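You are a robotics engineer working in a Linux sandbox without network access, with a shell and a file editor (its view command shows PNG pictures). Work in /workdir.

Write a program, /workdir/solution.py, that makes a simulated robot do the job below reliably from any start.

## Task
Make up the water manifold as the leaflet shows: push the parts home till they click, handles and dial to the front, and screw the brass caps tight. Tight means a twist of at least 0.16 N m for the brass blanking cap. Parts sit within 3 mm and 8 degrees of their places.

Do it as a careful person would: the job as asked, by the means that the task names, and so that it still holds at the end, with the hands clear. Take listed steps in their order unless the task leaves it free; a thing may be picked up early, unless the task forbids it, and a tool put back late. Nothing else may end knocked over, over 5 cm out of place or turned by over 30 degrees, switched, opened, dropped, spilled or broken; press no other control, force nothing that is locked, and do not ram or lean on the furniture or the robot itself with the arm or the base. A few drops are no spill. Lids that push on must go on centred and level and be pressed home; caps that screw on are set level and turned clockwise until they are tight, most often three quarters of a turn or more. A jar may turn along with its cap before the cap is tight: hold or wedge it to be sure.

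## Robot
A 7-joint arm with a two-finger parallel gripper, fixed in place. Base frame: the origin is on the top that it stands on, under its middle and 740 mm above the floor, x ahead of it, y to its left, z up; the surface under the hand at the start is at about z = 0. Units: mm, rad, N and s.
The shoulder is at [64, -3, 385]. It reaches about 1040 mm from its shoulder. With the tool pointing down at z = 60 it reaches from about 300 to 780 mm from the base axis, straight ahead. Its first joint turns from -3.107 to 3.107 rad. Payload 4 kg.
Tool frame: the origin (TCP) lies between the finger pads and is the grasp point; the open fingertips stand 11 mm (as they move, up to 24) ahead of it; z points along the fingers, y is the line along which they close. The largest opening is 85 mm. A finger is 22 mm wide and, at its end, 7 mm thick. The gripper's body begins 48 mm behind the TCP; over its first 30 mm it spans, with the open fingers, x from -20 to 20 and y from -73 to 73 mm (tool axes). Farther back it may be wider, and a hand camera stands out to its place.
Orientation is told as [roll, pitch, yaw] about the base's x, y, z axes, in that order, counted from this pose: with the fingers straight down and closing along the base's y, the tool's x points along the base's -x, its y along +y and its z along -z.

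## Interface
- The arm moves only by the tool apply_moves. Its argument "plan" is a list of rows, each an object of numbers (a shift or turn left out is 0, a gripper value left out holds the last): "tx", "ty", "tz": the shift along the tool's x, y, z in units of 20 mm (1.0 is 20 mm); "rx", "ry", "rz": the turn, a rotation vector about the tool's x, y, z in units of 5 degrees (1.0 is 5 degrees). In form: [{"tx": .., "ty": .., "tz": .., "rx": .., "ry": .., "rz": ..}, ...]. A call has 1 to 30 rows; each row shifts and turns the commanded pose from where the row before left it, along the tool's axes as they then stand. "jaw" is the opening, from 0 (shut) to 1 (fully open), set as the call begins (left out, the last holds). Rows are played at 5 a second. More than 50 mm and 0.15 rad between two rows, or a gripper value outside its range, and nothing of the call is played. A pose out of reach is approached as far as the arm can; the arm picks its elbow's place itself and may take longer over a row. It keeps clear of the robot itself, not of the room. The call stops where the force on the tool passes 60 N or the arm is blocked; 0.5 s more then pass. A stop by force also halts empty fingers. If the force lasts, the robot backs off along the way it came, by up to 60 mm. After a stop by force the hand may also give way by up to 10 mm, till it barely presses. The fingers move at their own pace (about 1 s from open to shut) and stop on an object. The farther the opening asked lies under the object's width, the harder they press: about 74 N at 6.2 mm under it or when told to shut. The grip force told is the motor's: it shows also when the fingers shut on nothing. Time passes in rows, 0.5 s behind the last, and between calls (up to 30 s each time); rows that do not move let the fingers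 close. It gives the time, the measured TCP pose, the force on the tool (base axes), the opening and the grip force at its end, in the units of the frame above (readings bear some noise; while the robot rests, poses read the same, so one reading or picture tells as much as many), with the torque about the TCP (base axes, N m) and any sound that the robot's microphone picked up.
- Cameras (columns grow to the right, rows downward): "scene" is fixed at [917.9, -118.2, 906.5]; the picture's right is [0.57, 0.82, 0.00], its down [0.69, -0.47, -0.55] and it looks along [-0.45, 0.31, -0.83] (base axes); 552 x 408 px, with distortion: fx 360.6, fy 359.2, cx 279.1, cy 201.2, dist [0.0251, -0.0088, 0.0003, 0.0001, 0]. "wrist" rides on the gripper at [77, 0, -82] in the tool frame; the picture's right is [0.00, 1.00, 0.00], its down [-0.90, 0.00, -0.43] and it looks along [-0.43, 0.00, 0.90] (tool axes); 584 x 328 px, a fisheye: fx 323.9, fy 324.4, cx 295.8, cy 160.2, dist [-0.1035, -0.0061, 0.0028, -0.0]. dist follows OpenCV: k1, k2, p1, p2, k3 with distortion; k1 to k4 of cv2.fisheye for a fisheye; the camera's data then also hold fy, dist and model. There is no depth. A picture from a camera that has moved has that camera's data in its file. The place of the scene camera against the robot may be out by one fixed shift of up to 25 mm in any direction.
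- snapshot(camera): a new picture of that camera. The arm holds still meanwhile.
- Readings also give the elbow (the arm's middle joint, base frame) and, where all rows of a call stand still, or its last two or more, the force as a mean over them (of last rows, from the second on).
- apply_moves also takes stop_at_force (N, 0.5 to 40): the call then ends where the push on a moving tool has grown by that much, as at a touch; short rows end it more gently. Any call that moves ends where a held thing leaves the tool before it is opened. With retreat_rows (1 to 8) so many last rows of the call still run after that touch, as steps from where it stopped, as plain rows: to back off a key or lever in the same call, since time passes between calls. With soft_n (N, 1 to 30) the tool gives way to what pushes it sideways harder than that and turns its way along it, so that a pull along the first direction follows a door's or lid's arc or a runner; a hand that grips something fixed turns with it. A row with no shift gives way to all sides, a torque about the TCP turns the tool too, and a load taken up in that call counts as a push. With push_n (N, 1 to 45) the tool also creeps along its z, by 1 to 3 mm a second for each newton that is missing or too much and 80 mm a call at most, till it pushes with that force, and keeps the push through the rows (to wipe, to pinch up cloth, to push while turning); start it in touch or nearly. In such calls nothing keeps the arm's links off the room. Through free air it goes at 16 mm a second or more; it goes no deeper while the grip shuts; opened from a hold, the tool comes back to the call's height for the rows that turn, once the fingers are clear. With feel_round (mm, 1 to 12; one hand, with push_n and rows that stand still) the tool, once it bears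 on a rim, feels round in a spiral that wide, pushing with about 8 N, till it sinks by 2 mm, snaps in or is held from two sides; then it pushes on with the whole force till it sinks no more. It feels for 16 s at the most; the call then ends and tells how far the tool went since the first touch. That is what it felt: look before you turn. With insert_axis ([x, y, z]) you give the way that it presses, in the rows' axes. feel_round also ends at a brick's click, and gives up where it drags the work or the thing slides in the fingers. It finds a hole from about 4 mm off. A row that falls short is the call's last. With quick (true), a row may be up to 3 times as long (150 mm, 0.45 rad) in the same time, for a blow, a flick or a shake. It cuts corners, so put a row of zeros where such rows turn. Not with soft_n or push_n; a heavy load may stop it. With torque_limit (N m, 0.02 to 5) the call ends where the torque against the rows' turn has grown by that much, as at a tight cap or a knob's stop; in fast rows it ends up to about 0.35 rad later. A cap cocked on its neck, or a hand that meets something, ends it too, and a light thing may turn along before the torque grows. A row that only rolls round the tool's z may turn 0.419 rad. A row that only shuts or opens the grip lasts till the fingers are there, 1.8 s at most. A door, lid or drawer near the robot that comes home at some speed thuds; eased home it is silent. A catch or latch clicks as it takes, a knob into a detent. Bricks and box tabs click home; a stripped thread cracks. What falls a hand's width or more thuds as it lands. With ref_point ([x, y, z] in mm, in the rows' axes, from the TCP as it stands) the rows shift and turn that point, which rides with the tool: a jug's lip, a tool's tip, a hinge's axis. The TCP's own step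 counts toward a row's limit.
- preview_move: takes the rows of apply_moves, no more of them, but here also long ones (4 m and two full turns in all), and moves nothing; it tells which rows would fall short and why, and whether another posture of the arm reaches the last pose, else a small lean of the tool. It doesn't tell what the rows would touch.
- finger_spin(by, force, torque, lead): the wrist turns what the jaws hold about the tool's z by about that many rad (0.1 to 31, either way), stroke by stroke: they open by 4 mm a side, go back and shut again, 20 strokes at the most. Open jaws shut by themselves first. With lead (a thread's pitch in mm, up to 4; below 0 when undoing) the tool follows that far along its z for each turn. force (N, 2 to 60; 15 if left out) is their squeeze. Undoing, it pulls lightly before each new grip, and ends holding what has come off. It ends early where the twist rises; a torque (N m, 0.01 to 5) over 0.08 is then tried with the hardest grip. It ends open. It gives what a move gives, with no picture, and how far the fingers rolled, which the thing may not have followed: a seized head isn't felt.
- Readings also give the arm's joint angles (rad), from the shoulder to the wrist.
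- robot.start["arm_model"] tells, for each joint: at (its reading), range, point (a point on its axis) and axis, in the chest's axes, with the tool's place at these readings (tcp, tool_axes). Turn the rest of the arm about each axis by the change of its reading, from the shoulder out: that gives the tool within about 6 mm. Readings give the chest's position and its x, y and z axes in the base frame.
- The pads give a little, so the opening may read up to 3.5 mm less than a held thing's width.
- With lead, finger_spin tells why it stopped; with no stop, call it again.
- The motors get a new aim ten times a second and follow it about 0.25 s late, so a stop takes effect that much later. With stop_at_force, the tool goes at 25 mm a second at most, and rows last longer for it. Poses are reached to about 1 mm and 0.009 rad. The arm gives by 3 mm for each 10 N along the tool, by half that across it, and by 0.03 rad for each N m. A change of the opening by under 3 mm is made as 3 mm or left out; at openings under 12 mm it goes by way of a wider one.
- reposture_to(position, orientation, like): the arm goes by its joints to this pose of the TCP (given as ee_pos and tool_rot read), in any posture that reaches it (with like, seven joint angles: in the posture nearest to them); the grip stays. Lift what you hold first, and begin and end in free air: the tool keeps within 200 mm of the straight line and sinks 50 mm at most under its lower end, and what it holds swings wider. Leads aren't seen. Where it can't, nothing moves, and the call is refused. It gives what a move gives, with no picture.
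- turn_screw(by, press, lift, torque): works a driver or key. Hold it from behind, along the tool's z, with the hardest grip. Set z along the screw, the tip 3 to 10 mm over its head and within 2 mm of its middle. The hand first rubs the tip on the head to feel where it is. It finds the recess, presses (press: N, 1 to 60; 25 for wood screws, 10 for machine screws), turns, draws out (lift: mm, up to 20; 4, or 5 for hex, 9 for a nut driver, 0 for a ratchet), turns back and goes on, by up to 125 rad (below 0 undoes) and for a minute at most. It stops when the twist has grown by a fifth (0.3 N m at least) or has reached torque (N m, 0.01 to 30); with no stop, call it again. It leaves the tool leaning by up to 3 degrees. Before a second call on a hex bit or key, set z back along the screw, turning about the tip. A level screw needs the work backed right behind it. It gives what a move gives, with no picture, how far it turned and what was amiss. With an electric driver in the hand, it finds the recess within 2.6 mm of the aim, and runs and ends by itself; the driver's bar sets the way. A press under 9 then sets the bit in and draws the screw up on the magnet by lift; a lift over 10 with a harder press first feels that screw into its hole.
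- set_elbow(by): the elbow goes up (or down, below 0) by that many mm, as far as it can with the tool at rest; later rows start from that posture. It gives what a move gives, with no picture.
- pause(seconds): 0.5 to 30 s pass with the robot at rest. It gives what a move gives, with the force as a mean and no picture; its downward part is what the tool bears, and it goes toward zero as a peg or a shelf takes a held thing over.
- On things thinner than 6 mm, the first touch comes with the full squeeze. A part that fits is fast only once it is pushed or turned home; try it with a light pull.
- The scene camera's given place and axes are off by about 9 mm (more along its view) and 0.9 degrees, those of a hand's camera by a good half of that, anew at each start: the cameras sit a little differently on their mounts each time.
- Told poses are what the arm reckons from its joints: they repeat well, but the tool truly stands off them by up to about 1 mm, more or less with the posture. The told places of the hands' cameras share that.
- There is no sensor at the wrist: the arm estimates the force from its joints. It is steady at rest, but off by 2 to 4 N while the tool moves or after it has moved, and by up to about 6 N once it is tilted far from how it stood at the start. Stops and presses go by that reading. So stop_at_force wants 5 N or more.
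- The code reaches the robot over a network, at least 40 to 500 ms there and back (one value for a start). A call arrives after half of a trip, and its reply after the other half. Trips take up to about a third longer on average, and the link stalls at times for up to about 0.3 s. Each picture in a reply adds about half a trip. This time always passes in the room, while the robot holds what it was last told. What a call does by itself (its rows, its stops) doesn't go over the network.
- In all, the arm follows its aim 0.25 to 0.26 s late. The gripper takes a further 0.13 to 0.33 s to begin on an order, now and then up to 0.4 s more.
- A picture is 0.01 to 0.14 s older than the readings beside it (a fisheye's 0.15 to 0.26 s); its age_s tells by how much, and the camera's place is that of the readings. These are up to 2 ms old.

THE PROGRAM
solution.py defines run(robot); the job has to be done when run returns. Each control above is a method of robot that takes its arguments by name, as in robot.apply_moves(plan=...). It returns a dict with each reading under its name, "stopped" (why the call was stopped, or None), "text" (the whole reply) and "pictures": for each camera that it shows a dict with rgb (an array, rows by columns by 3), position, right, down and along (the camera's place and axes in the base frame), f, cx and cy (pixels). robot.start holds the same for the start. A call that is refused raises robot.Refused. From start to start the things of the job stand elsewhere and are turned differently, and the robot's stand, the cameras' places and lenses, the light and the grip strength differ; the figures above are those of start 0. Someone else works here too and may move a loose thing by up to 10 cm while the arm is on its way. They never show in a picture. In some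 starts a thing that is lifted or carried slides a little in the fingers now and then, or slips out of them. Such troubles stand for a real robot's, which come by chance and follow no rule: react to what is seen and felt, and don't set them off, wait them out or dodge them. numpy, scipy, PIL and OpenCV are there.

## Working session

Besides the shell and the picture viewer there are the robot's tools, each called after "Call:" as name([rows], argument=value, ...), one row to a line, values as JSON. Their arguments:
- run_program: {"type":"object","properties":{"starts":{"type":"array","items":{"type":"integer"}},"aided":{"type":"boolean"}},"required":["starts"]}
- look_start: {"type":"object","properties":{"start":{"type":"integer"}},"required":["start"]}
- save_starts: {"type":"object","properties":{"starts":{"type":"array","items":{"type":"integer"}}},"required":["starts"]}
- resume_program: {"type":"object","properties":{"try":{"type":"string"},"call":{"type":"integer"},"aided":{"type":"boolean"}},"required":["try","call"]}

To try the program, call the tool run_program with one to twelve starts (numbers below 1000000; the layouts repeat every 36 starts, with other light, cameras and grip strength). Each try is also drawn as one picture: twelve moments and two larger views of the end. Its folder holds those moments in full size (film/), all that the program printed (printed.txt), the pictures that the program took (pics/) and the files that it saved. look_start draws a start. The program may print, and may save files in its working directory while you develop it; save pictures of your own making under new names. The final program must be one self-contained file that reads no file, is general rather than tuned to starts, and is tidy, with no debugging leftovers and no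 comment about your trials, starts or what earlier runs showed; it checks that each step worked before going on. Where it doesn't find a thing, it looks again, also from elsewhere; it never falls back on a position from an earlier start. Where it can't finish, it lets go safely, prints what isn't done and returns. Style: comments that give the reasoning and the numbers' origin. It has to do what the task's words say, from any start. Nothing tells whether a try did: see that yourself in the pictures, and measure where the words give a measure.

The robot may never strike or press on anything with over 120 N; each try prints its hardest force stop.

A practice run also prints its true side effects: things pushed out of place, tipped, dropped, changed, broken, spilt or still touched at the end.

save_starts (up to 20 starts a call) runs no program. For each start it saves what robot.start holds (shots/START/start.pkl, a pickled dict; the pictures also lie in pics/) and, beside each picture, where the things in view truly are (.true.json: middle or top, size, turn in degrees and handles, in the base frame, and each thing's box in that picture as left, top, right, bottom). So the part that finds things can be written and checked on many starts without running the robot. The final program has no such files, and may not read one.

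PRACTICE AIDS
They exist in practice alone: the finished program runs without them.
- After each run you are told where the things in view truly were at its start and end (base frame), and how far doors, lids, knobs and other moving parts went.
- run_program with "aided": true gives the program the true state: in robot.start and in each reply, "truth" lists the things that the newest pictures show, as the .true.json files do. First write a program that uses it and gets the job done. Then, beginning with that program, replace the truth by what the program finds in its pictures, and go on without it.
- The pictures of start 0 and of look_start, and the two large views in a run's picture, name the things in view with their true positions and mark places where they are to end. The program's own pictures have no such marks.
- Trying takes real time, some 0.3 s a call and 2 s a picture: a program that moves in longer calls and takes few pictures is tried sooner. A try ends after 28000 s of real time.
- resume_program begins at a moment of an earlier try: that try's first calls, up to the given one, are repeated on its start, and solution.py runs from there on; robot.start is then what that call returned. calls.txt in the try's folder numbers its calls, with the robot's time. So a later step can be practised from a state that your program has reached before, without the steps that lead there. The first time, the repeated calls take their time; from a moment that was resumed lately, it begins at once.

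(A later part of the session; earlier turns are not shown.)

```bash
cd /workdir && cat mk.sh && wc -l src/*.py && cat src/s1_model.py
```

```text
#!/bin/sh
cd /workdir && cat src/s1_model.py src/s2_arm.py src/s3_vis.py src/s3b_scene.py src/s4_plan.py src/s5_job.py $1 > solution.py && python -m py_compile solution.py && (python -m pyflakes solution.py 2>/dev/null | head; wc -l solution.py)
   52 src/d_gather.py
   31 src/d_proxy.py
   32 src/d_truth.py
   42 src/d_wrap.py
  351 src/s1_model.py
  310 src/s2_arm.py
  377 src/s3_vis.py
  207 src/s3b_scene.py
  186 src/s4_plan.py
  273 src/s5_job.py
 1861 total
"""Makes up the water manifold: pipes, valves, coupler, caps and gauge, in the leaflet's order.

Everything is found in the wrist camera's pictures, by matching small solid models of the
things.  The same models keep the hand clear of the things and say where a part may be held.
Lengths are in mm, forces in N, angles in rad; a pose is a 4 x 4 matrix in the base frame.
"""
import functools
import itertools

import cv2
import numpy as np
from scipy.optimize import least_squares
from scipy.spatial.transform import Rotation

X, Y, Z = np.eye(3)
DEG = np.pi / 180


class Trouble(Exception):
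    """A step did not go as planned.  It may be tried again after a new look."""


class NoWay(Trouble):
    """The arm has no free way to a pose; nothing has moved."""


# ---------------------------------------------------------------------------- poses

def unit(v):
    return v / np.linalg.norm(v, axis=-1, keepdims=True)


def wrap(angle):
    return (angle + np.pi) % (2 * np.pi) - np.pi


def shift(v):
    pose = np.eye(4)
    pose[:3, 3] = v
    return pose


def turn(rotation_vector):
    pose = np.eye(4)
    pose[:3, :3] = cv2.Rodrigues(np.array(rotation_vector, float))[0]
    return pose


def frame(origin, z, x):
    """The pose with this z axis whose x axis lies as near to x as it can."""
    z = unit(np.array(z, float))
    x = unit(x - z * (z @ x))
    pose = shift(origin)
    pose[:3, :3] = np.c_[x, np.cross(z, x), z]
    return pose


def on_bench(x, y, yaw):
    return shift([x, y, 0]) @ turn(Z * yaw)


def yaw_of(pose):
    return np.arctan2(pose[1, 0], pose[0, 0])


def carry(pose, points):
    """Points (n x 3) given in the frame of a pose, or of a stack of poses, in the frame outside."""
    return points @ np.swapaxes(pose[..., :3, :3], -1, -2) + pose[..., None, :3, 3]


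def difference(a, b):
    """Shift and rotation vector from pose a to pose b, in the axes of a."""
    step = np.linalg.inv(a) @ b
    return step[:3, 3], Rotation.from_matrix(step[:3, :3]).as_rotvec()


def straight(a, b, step, angle=0.13):
    """Poses on the straight way from a to b (a left out), at most step and angle apart."""
    move, spin = difference(a, b)
    n = int(max(1, np.ceil(np.linalg.norm(move) / step), np.ceil(np.linalg.norm(spin) / angle)))
    return [a @ shift(move * i / n) @ turn(spin * i / n) for i in range(1, n + 1)]


def spaced(low, high, step):
    return np.linspace(low, high, int(np.ceil((high - low) / step)) + 1)


def lattice(*axes):
    return np.stack(np.meshgrid(*axes, indexing="ij"), -1).reshape(-1, len(axes))


# ---------------------------------------------------------------------------- solids

class Solid:
    """A box, or a cylinder about its z axis, with its half sizes and its colour class.

    Of a "plain" solid only the outline is matched in pictures, and of one without a colour nothing.
    """

    def __init__(self, pose, half, colour=None, is_round=False):
        self.pose, self.half = pose, np.array(half, float)
        self.colour, self.is_round = colour, is_round

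    def distance(self, points):
        """Signed distance of points from the surface, negative inside."""
        p = np.abs((points - self.pose[:3, 3]) @ self.pose[:3, :3])
        if self.is_round:
            over = [np.hypot(p[..., 0], p[..., 1]) - self.half[0], p[..., 2] - self.half[2]]
        else:
            over = [p[..., i] - self.half[i] for i in range(3)]
        return np.sqrt(sum(np.maximum(o, 0) ** 2 for o in over)) + np.minimum(np.maximum.reduce(over), 0)

    def entry(self, eye, rays, grow=0):
        """How far along each ray from the eye the solid begins; inf where the ray misses it."""
        eye, rays = (eye - self.pose[:3, 3]) @ self.pose[:3, :3], rays @ self.pose[:3, :3] + 1e-9
        half = self.half + grow
        one, other = (-half - eye) / rays, (half - eye) / rays
        near, far = np.minimum(one, other).max(-1), np.maximum(one, other).min(-1)
        if self.is_round:
            flat = rays[:, 0] ** 2 + rays[:, 1] ** 2
            middle = -(rays[:, :2] @ eye[:2]) / flat
            chord = np.sqrt(np.maximum(middle ** 2 + (half[0] ** 2 - eye[:2] @ eye[:2]) / flat, 0))
            near, far = np.maximum(near, middle - chord), np.minimum(far, middle + chord)
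        return np.where((near < far) & (near > 0), near, np.inf)

    def skin(self, step):
        """Points on the surface, about step apart."""
        x, y, z = (spaced(-h, h, step) for h in self.half)
        if self.is_round:
            around = spaced(0, 2 * np.pi, min(step / self.half[0], 0.8))[1:]
            r, a, h = lattice(spaced(0, self.half[0], step), around, z).T
            points = np.c_[r * np.cos(a), r * np.sin(a), h]
        else:
            points = lattice(x, y, z)
        points = carry(self.pose, np.unique(points.round(3), axis=0))
        return points[self.distance(points) > -0.01]

    def outline(self, eye, step):
        """Points on the edges that may show from the eye, and the edges' directions there."""
        lines = []
        if self.is_round:
            r, h = self.half[0], self.half[2]
            around = spaced(0, 2 * np.pi, min(step / r, 0.4))[1:]
            ring = np.c_[np.cos(around), np.sin(around), 0 * around]
            lines += [(r * ring + Z * end, np.cross(Z, ring)) for end in (-h, h)]
            eye = (eye - self.pose[:3, 3]) @ self.pose[:3, :3]
            if np.hypot(*eye[:2]) > r:
                for side in (-1, 1):
                    a = np.arctan2(eye[1], eye[0]) + side * np.arccos(r / np.hypot(*eye[:2]))
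                    lines.append((lattice([r * np.cos(a)], [r * np.sin(a)], spaced(-h, h, step)), Z))
        else:
            for along in range(3):
                axes = [spaced(-h, h, step) if i == along else (-h, h) for i, h in enumerate(self.half)]
                lines.append((lattice(*axes), np.eye(3)[along]))
        points = np.concatenate([p for p, _ in lines])
        tangents = np.concatenate([np.broadcast_to(t, p.shape) for p, t in lines])
        return carry(self.pose, points), tangents @ self.pose[:3, :3].T


def box(low, high, colour=None):
    low, high = np.array(low, float), np.array(high, float)
    return Solid(shift((low + high) / 2), (high - low) / 2, colour)


def rod(start, end, radius, colour=None, axis=Z, at=(0, 0, 0)):
    """A cylinder that runs from start to end along a main axis through the point at."""
    pose = frame(np.array(at) + axis * (start + end) / 2, axis, np.roll(axis, 1))
    return Solid(pose, (radius, radius, (end - start) / 2), colour, True)


class Thing:
    """Solids that move together.  The pose is None while it is not known.

    A thing of the kind "room" is only space that the hand keeps out of; it hides nothing.
    """

    def __init__(self, name, solids, pose=None, kind="fixture"):
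        self.name, self.solids, self.pose, self.kind = name, solids, pose, kind
        corners = np.concatenate([carry(s.pose, lattice(*zip(-s.half, s.half))) for s in solids])
        self.bounds = box(corners.min(0), corners.max(0))

    def distance(self, points):
        """Signed distance of points that are given in the thing's own frame."""
        return np.minimum.reduce([s.distance(points) for s in self.solids])

    def gap(self, points, limit):
        """Distance of base frame points from the thing, told up to limit."""
        local = (points - self.pose[:3, 3]) @ self.pose[:3, :3]
        near = (np.abs(local - self.bounds.pose[:3, 3]) < self.bounds.half + limit).all(-1)
        gaps = np.full(near.shape, float(limit))
        if near.any():
            gaps[near] = np.minimum(self.distance(local[near]), limit)
        return gaps

    def entry(self, eye, rays, grow=0):
        """How far along each ray from the eye, both in the base frame, the thing begins."""
        eye, rays = (eye - self.pose[:3, 3]) @ self.pose[:3, :3], rays @ self.pose[:3, :3]
        depth = np.full(len(rays), np.inf)
        inside = self.bounds.distance(eye) < 2 * grow + 1
        near = np.isfinite(self.bounds.entry(eye, rays, grow)) | inside
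        if near.any():
            depth[near] = np.minimum.reduce([s.entry(eye, rays[near], grow) for s in self.solids])
        return depth

    @property
    def middle(self):
        return (self.pose @ self.bounds.pose)[:3, 3]


def gaps(things, points, limit):
    return np.minimum.reduce([np.full(points.shape[:-1], float(limit))] + [t.gap(points, limit) for t in things])


def in_sight(points, eye, things, slack=1):
    """Which of the points no thing hides from the eye."""
    rays, free = unit(points - eye), np.ones(len(points), bool)
    for thing in things:
        if thing.kind != "room":
            free &= thing.entry(eye, rays) > np.linalg.norm(points - eye, axis=1) - slack
    return free


# ---------------------------------------------------------------------------- the kit
# All sizes are the things' own, measured in close pictures.  A part's frame has its origin in
# the middle of the end that goes on first, z along its axis and x towards its handle or dial.

def standing(height=0):
    return shift(Z * height)


def upside_down(length):
    return shift(Z * length) @ turn(X * np.pi)


def lying(length, height, roll=0):
    """The part's axis lies along x at this height; at roll 0 its front looks along y."""
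    return frame([-length / 2, 0, height], X, np.array([0, np.cos(roll), np.sin(roll)]))


class Part(Thing):
    """A loose part.  rests names the ways in which it can rest on the bench.

    lying_hold is (place along the axis, width there, how far the middle of that width lies to
    the front); top_hold is (width, how far the fingertips reach down from the upper end).
    """

    def __init__(self, kind, name, solids, length, rests, lying_hold, top_hold):
        super().__init__(name, solids, kind=kind)
        self.length, self.rests = length, rests
        self.lying_hold, self.top_hold = lying_hold, top_hold
        self.has_front = kind in ("valve", "gauge")
        self.reversible = kind in ("pipe", "coupler")
        self.handy = ("lying", "rolled over", "standing") if kind == "cap" else ("lying", "rolled over")
        self.skin = np.concatenate([s.skin(7) for s in solids])
        self.place = None           # where it belongs: its port's x and the height of its foot
        self.seat = None            # its pose there, with its front to the front
        self.base = None            # for a cap, the valve that it goes on
        self.seated = False         # it has been put there, if only loosely


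def pipe(name, length):
    # Its ends show a dark bore in a glinting rim.
    solids = [rod(0, 0.1, 7.5, "plain"), rod(0.1, length - 0.1, 7.5, "copper"), rod(length - 0.1, length, 7.5, "plain")]
    return Part("pipe", name, solids, length, {"lying": lying(length, 7.5)}, (length - 20, 15, 0), (15, 24))


def valve(colour):
    solids = [rod(0, 2.5, 11, "dark"), rod(2.5, 19, 13.5, "white"), rod(19, 48, 12.7, "white"),
              rod(48, 53.5, 13, colour), rod(53.5, 57.5, 14.2, "white"), rod(57.5, 68, 12, "brass"),
              rod(12, 19, 7.3, colour, X, (0, 0, 40.5)), box((19, -18, 35), (26.5, 8, 46), colour)]
    # It rolls until the long or the short end of its lever meets the bench.
    rests = {"lying": lying(68, 13.8, 9 * DEG), "rolled over": lying(68, 13.8, 192 * DEG),
             "standing": standing(), "upside down": upside_down(68)}
    return Part("valve", colour + " valve", solids, 68, rests, (40.5, 41, 6.5), (24, 9.5))


def coupler():
    solids = [rod(0, 2.5, 11, "dark"), rod(2.5, 19, 13.5, "white"), rod(19, 37, 12.5, "white"),
              rod(37, 53.5, 13.5, "white"), rod(53.5, 56, 11, "dark")]
    rests = {"lying": lying(56, 13.5), "standing": standing()}
    return Part("coupler", "coupler", solids, 56, rests, (28, 26, 0), (27, 20))


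def cap():
    rests = {"standing": standing(), "upside down": upside_down(18), "lying": lying(18, 16)}
    return Part("cap", "cap", [rod(0, 18, 16, "polished")], 18, rests, (11, 32, 0), (32, 12.5))


def gauge():
    solids = [rod(0, 36, 7.5, "brass"), rod(36, 47, 9, "brass"), rod(-12, 11.5, 25, "dark", X, (0, 0, 71)),
              rod(11.5, 12, 22, "dial", X, (0, 0, 71))]
    rests = {"lying": lying(96, 12, -90 * DEG), "standing": standing()}
    return Part("gauge", "gauge", solids, 96, rests, (71, 50, 0), (24, 36))


# The manifold's frame has its origin on the bench under the middle of the board; x runs from
# the blue inlet to the far end, and y away from the labels, so that -y is the front.
BOARD = (170, 55, 12)       # half its length, half its width, its thickness
PORTS = (-99, -33, 33, 99)
PORT_FLOOR, PORT_MOUTH = 49, 72
SOCKET_DEPTH = 26           # of the valves and the coupler


def port(x):
    return [rod(31, PORT_MOUTH - 2.5, 13.5, "white", at=(x, 0, 0)),
            rod(PORT_MOUTH - 2.5, PORT_MOUTH, 11, "dark", at=(x, 0, 0)),
            rod(PORT_MOUTH - 0.1, PORT_MOUTH, 8, "dark", at=(x, 0, 0))]


def manifold():
    runs = [(-195, -180, 12, "blue"), (-180, -155, 11, "copper"), (-152, -125, 18, "white"),
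            (-125, 120, 15, "white"), (120, 150, 18, "white"), (150, 168, 12, "white"),
            (-73, -59, 17.5, "dark"), (59, 73, 17.5, "dark")]
    solids = [rod(*run, X, (0, 0, 31)) for run in runs] + [s for x in PORTS for s in port(x)]
    return Thing("manifold", solids + [box((-BOARD[0], -BOARD[1], 0), BOARD, "plain")])


# The pipes' rack is screwed down beside the board; a pipe's foot stands 6 above the bench in it.
RACK_HOLES = [(-291.5 + 48 * i, 85, 6) for i in range(-2, 3)]
BENCH = ((-590, -310, 0), (560, 400, 0))        # the bench's top without a rim of 25


def rack():
    return Thing("rack", [box((-411.5, 62, 0), (-171.5, 108, 28))])


def leaflet():
    """An A3 card that leans back by 30 degrees on two gussets; the origin lies under its middle."""
    foot, ridge = np.array([0, -96, 0]), np.array([0, 57, 265])
    card = Solid(frame((foot + ridge) / 2, ridge - foot, X), (210, 1, 153), "white")
    steps = [box((-208, -94 + 0.577 * (z + 30), z), (208, 96 - 0.147 * z, z + 30)) for z in range(0, 240, 30)]
    return Thing("leaflet", [card] + steps)


def stand():
    """The robot's own pedestal, plate, first link and pole."""
    solids = [rod(0, 72, 102, at=(10, 0, 0)), box((-105, -127, 72), (118, 220, 98)),
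              rod(98, 440, 55, at=(60, 0, 0)), rod(98, 112, 47, at=(-58, 175, 0)),
              rod(98, 1400, 32, at=(-58, 175, 0))]
    return Thing("stand", solids, np.eye(4))


def walls():
    """Room that is kept free at the back and at the far end of the bench, in the manifold's frame."""
    solids = [box((-1500, 455, -100), (1500, 900, 1800)), box((690, -1500, -100), (1100, 900, 1800))]
    return Thing("walls", solids, kind="room")


def floor_space(height):
    """All room up to a height, for the time in which a thing that may be so high has not been found."""
    return Thing("floor space", [box((-1500, -1500, -100), (1500, 1500, height))], np.eye(4), "room")
```

```bash
cd /workdir && cat src/s2_arm.py
```

```text
# ---------------------------------------------------------------------------- the arm

OPEN = 85
SHOULDER = np.array([60., 0, 385])      # where the first two joints' axes cross
WRIST = 309                             # from the TCP back to the wrist's middle joint
DOWN = np.diag([1., -1, -1, 1])         # fingers down, camera outwards: the last joint's middle
SPRING = 0.38                           # mm that the arm gives for each N of downward push


def fingertip(width):
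    """How far the fingertips stand ahead of the TCP: the fingers swing on 57 mm links."""
    return 24.3 - 57.15 * (1 - np.cos(np.arcsin((width / 2 - 5.5) / 57.15)))


def hand_body():
    """Palm, body, camera and the arm's last links, in the tool frame."""
    return Thing("hand", [box((-20, -45, -88), (20, 45, -47)), rod(-140, -80, 38), rod(-355, -140, 45),
                          box((-52, -25, -116), (0, 25, -80)), box((30, -15, -111), (96, 15, -79)),
                          box((0, -48, -161), (78, 48, -136))], np.eye(4))


BODY_POINTS = np.concatenate([s.skin(14 if s.half[2] < 50 else 25) for s in hand_body().solids])
BODY_POINTS = BODY_POINTS[hand_body().distance(BODY_POINTS) > -0.1]


@functools.lru_cache(maxsize=64)
def hand_points(width):
    """Points on the hand's surface at this opening, in the tool frame."""
    tip, half = fingertip(width), width / 2
    knots = [-90, -68, tip - 44, tip - 30, tip - 17, tip]
    knuckle = 60 + 0.14 * width
    points = []
    for z in spaced(-90, tip, 6):
        outer = np.interp(z, knots, [knuckle, knuckle, half + 29, half + 15, half + 9, half + 7])
        inner = np.interp(z, knots, [30, 30, half + 3, half, half, half])
        side = np.interp(z, knots, [20, 20, 19, 12, 11, 11])
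        section = np.r_[lattice([-side, side], spaced(inner, outer - 8, 10), [z]),
                        lattice([-min(side, 14), 0, min(side, 14)], [outer], [z])]
        points += [section, section * [1, -1, 1]]
    return np.concatenate(points + [BODY_POINTS])


def tool_pose(reading):
    pose = shift(reading["ee_pos"])
    pose[:3, :3] = Rotation.from_euler("xyz", reading["tool_rot"]).as_matrix() @ np.diag([-1., 1, -1])
    return pose


def lean_of(tool):
    return np.arccos(np.clip(-tool[2, 2], -1, 1))


def to_polar(pose):
    """A tool pose as the arm feels it: bearing, reach and height of the wrist, lean (2), spin."""
    wrist = pose[:3, 3] - WRIST * pose[:3, 2] - SHOULDER
    bearing = np.arctan2(wrist[1], wrist[0])
    local = turn(-Z * bearing) @ pose
    lean = np.cross(-Z, local[:3, 2])
    lean *= np.arccos(np.clip(-local[2, 2], -1, 1)) / max(np.linalg.norm(lean), 1e-9)
    spin = yaw_of(DOWN @ turn(-lean) @ local)
    return np.array([bearing, np.hypot(*wrist[:2]), wrist[2], lean[0], lean[1], spin])


def from_polar(bearing, reach, height, lean_x, lean_y, spin):
    return (shift(SHOULDER) @ turn(Z * bearing) @ shift([reach, 0, height]) @ turn([lean_x, lean_y, 0])
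            @ DOWN @ turn(Z * spin) @ shift(Z * WRIST))


def strain(pose):
    """How awkward a pose is for the arm with its elbow up: 0 is easy, inf is out of reach."""
    bearing, reach, height, _, _, spin = to_polar(pose)
    upper, lower, span = 421, 314, np.hypot(reach, height)
    # The elbow's range leaves the wrist 243 to 735 from the shoulder; beyond 1.75 rad to the
    # left the upper arm comes near the pole.
    if not 255 < span < 722 or reach < 150 or not -2.4 < bearing < 1.75:
        return np.inf
    slope = np.arctan2(height, reach) - np.arccos((lower ** 2 + span ** 2 - upper ** 2) / (2 * lower * span))
    forearm = np.array([np.cos(slope) * np.cos(bearing), np.cos(slope) * np.sin(bearing), np.sin(slope)])
    bend = np.arccos(np.clip(forearm @ pose[:3, 2], -1, 1))
    if bend > 1.95:
        return np.inf
    return (max(0, 290 - span) / 35 + max(0, span - 680) / 40 + max(0, bend - 1.6) * 3
            + max(0, 0.35 - bend) * 3 + max(0, abs(spin) - 2) * 1.5 + max(0, bearing - 1.4) * 3)


class Joints:
    """The arm's kinematics, from the model that the robot gives at the start."""

    def __init__(self, start):
        model = start["arm_model"]
        chest = shift(start["chest position"])
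        chest[:3, :3] = np.array(start["chest axes"]).T
        self.zero, self.range = np.array(model["at"]), np.array(model["range"])
        self.points = carry(chest, np.array(model["point"]))
        self.axes = unit(np.array(model["axis"]) @ chest[:3, :3].T)
        axes = np.array(model["tool_axes"])
        self.tool = chest @ frame(model["tcp"], axes[2], axes[0])

    def forward(self, angles):
        """The tool's pose, and a point on each joint's axis with the axes' directions."""
        moved, points, axes = np.eye(4), [], []
        for point, axis, angle in zip(self.points, self.axes, angles - self.zero):
            points.append(moved[:3, :3] @ point + moved[:3, 3])
            axes.append(moved[:3, :3] @ axis)
            step = turn(axis * angle)
            step[:3, 3] = point - step[:3, :3] @ point
            moved = moved @ step
        return moved @ self.tool, np.array(points), np.array(axes)

    def track(self, angles, path, elbow_up):
        """Joint angles and joint places along a path, as far as the arm can follow it.

        Like the arm's controller this takes the least joint motion; with elbow_up it also
        counts on the elbow being raised on the way.
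        """
        states = []
        for goal in path:
            for attempt in range(8):
                pose, points, axes = self.forward(angles)
                spin = cv2.Rodrigues(goal[:3, :3] @ pose[:3, :3].T)[0][:, 0]
                error = np.r_[(goal[:3, 3] - pose[:3, 3]) / 300, spin]
                if attempt > 0 and np.linalg.norm(error) < 0.004:
                    break
                jacobian = np.c_[np.cross(axes, pose[:3, 3] - points) / 300, axes].T
                wish = np.zeros(7)
                if elbow_up and attempt == 0:
                    wish[2] = np.clip(-0.5 * angles[2], -0.2, 0.2)
                    wish[[4, 6]] = np.clip(angles[[4, 6]], -2.6, 2.6) - angles[[4, 6]]
                step = wish + jacobian.T @ np.linalg.solve(jacobian @ jacobian.T + 5e-4 * np.eye(6),
                                                           error - jacobian @ wish)
                angles = np.clip(angles + step, self.range[:, 0] + 0.06, self.range[:, 1] - 0.06)
            else:
                break
            states.append((angles, points))
        return states


def elbow_offset(points):
    """How far the elbow has swung out of the upright plane through shoulder and wrist."""
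    return abs((points[3] - SHOULDER) @ unit(np.cross(Z, points[5] - SHOULDER)))


def link_points(points):
    """Points along the upper arm and the forearm, which are about 50 mm in radius."""
    return np.r_[np.linspace(points[2], points[3], 6), np.linspace(points[3], points[5], 9)]


class Arm:
    """Moves the tool clear of the known things, and keeps count of the commanded pose."""

    def __init__(self, robot, obstacles):
        self.robot, self.obstacles = robot, obstacles
        self.joints = Joints(robot.start)
        self.reading = robot.start
        self.pose = tool_pose(self.reading)
        self.opening = OPEN
        self.load = None            # points of a held part, in the tool frame
        self.sounds = []

    @property
    def measured(self):
        return tool_pose(self.reading)

    @property
    def angles(self):
        return np.array(self.reading["joint angles"])

    @property
    def force(self):
        return np.array(self.reading["ft_force"])

    @property
    def width(self):
        return self.reading["gripper_width"]

    def call(self, control, **arguments):
        try:
            self.reading = getattr(self.robot, control)(**arguments)
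        except self.robot.Refused as refusal:
            raise Trouble(f"{control} was refused: {refusal}")
        if self.reading.get("heard"):
            self.sounds.append(str(self.reading["heard"]))
        return self.reading["stopped"]

    def heard(self, sound):
        return any(sound in s for s in self.sounds)

    def play(self, path, **options):
        """Plays up to 30 poses as rows.  Returns why the call stopped early, or None."""
        rows = []
        for a, b in zip([self.pose] + path, path):
            move, spin = difference(a, b)
            values = np.r_[move / 20, spin / (5 * DEG)]
            rows.append(dict(zip(("tx", "ty", "tz", "rx", "ry", "rz"), values.tolist())))
        stopped = self.call("apply_moves", plan=rows, **options)
        self.pose = path[-1]
        if not stopped and "out of reach" in self.reading["text"]:
            stopped = "out of reach"
        if stopped:
            self.pose = self.measured
        return stopped

    def move(self, goal, step=30):
        """A short straight move that is expected to meet nothing."""
        self.follow(straight(self.pose, goal, step))

    def feel(self, goal, force, step=5):
        """A slow straight move that ends at a touch.  Tells whether there was one."""
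        path = straight(self.pose, goal, step)
        for first in range(0, len(path), 30):
            stopped = self.play(path[first:first + 30], stop_at_force=force)
            if stopped and "as much as was asked" not in stopped:
                raise Trouble(stopped)
            if stopped:
                return True
        return False

    def grip(self, opening):
        if abs(opening - self.opening) > 0.5:
            self.opening = opening
            self.play([self.pose], jaw=min(opening / OPEN, 1))

    def raise_elbow(self):
        self.call("set_elbow", by=400)

    def follow(self, path):
        """Plays a path, and raises the elbow whenever the turning of the tool has swung it out."""
        while path:
            offset = elbow_offset(self.joints.forward(self.angles)[1])
            states = self.joints.track(self.angles, path[:30], elbow_up=False)
            good = len(list(itertools.takewhile(lambda s: elbow_offset(s[1]) < max(140, offset + 50), states)))
            count = max(good, 4)
            stopped = self.play(path[:count])
            if stopped:
                raise Trouble(stopped)
            path = path[count:]
            if path and good < 30:
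                self.raise_elbow()
        move, spin = difference(self.pose, self.measured)
        if np.linalg.norm(move) > 6 or np.linalg.norm(spin) > 0.05:
            self.pose = self.measured
            raise Trouble("the tool fell short of its pose")

    def clearance(self, poses, opening, load=None, ignore=(), limit=30):
        """For each tool pose the least gap between the things and the hand with its load."""
        points = hand_points(opening) if load is None else np.r_[hand_points(opening), load]
        things = [t for t in self.obstacles() if t not in ignore]
        return gaps(things, carry(np.array(poses), points), limit).min(-1)

    @staticmethod
    def hop(poses, points, things, margin=18):
        """Lifts a row of poses into the lowest arch on which the points pass over the things, or gives None."""
        points = carry(np.array(poses), points)
        lifts = np.maximum(0, margin - points[..., 2].min(-1))
        for _ in range(24):
            raised = points + lifts[:, None, None] * Z
            blocked = gaps(things, raised, margin).min(-1) < margin
            if not blocked.any():
                return [shift(Z * lift) @ pose for lift, pose in zip(lifts, poses)]
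            # The neighbours of a blocked pose rise too, since the hand sweeps what lies between.
            lifts += 18 * (np.convolve(blocked, [1, 1, 1])[1:-1] > 0)
            lifts = np.minimum(np.maximum.accumulate(lifts), np.maximum.accumulate(lifts[::-1])[::-1])
        return None

    def plan(self, start, angles, goal, opening, load=None, ignore=()):
        """A free path that swings round the robot's axis, with the joint angles at its end."""
        points = hand_points(opening) if load is None else np.r_[hand_points(opening), load]
        things = [t for t in self.obstacles() if t not in ignore]
        a, b = to_polar(start), to_polar(goal)
        # Spin and last joint turn against each other; that tells which turn the spin is in.
        a[5] += 2 * np.pi * np.round((-angles[6] - angles[4] * np.cos(angles[5]) - a[5]) / (2 * np.pi))
        spins = [s for s in b[5] + 2 * np.pi * np.arange(-1, 2) if abs(s) < 3.9]
        reason = "the spin is out of range"
        for b[5] in sorted(spins, key=lambda s: abs(s) + 0.3 * abs(s - a[5])):
            change = np.abs(b - a)
            length = change[0] * max(a[1], b[1]) + np.hypot(*change[1:3]) + 150 * np.hypot(*change[3:5])
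            count = int(max(length / 42, (np.linalg.norm(change[3:]) + change[0]) / 0.16)) + 2
            arch = self.hop([from_polar(*p) for p in np.linspace(a, b, count)], points, things)
            if arch is None:
                reason = "something stands in the hand's way"
                continue
            path = []
            corners = [start] + arch + [goal]
            for before, after in zip(corners, corners[1:]):
                if not np.allclose(before, after, atol=1e-4):
                    path += straight(before, after, 48, 0.145)
                    # The arm lags by more than a row: let it catch up at the arch's two corners.
                    if after is arch[0] or (after is arch[-1] and after[2, 3] > goal[2, 3] + 1):
                        path += [after]
            states = self.joints.track(angles, path or [goal], elbow_up=True)
            if len(states) < max(len(path), 1):
                reason = "the way is out of reach"
                continue
            links = np.array([link_points(places) for _, places in states])
            if gaps([t for t in things if t.name != "stand"], links, 70).min() >= 70:
                return path, states[-1][0]
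            reason = "something stands in the arm's way"
        raise NoWay(reason)

    def go(self, goal, opening=None):
        """Travels to a pose over whatever stands between.  An empty hand takes the opening on the way."""
        if elbow_offset(self.joints.forward(self.angles)[1]) > 125:
            self.raise_elbow()
        width = self.width if opening is None else max(opening, self.width)
        path, _ = self.plan(self.pose, self.angles, goal, width, self.load)
        if opening is not None:
            self.grip(opening)
        self.follow(path)
```

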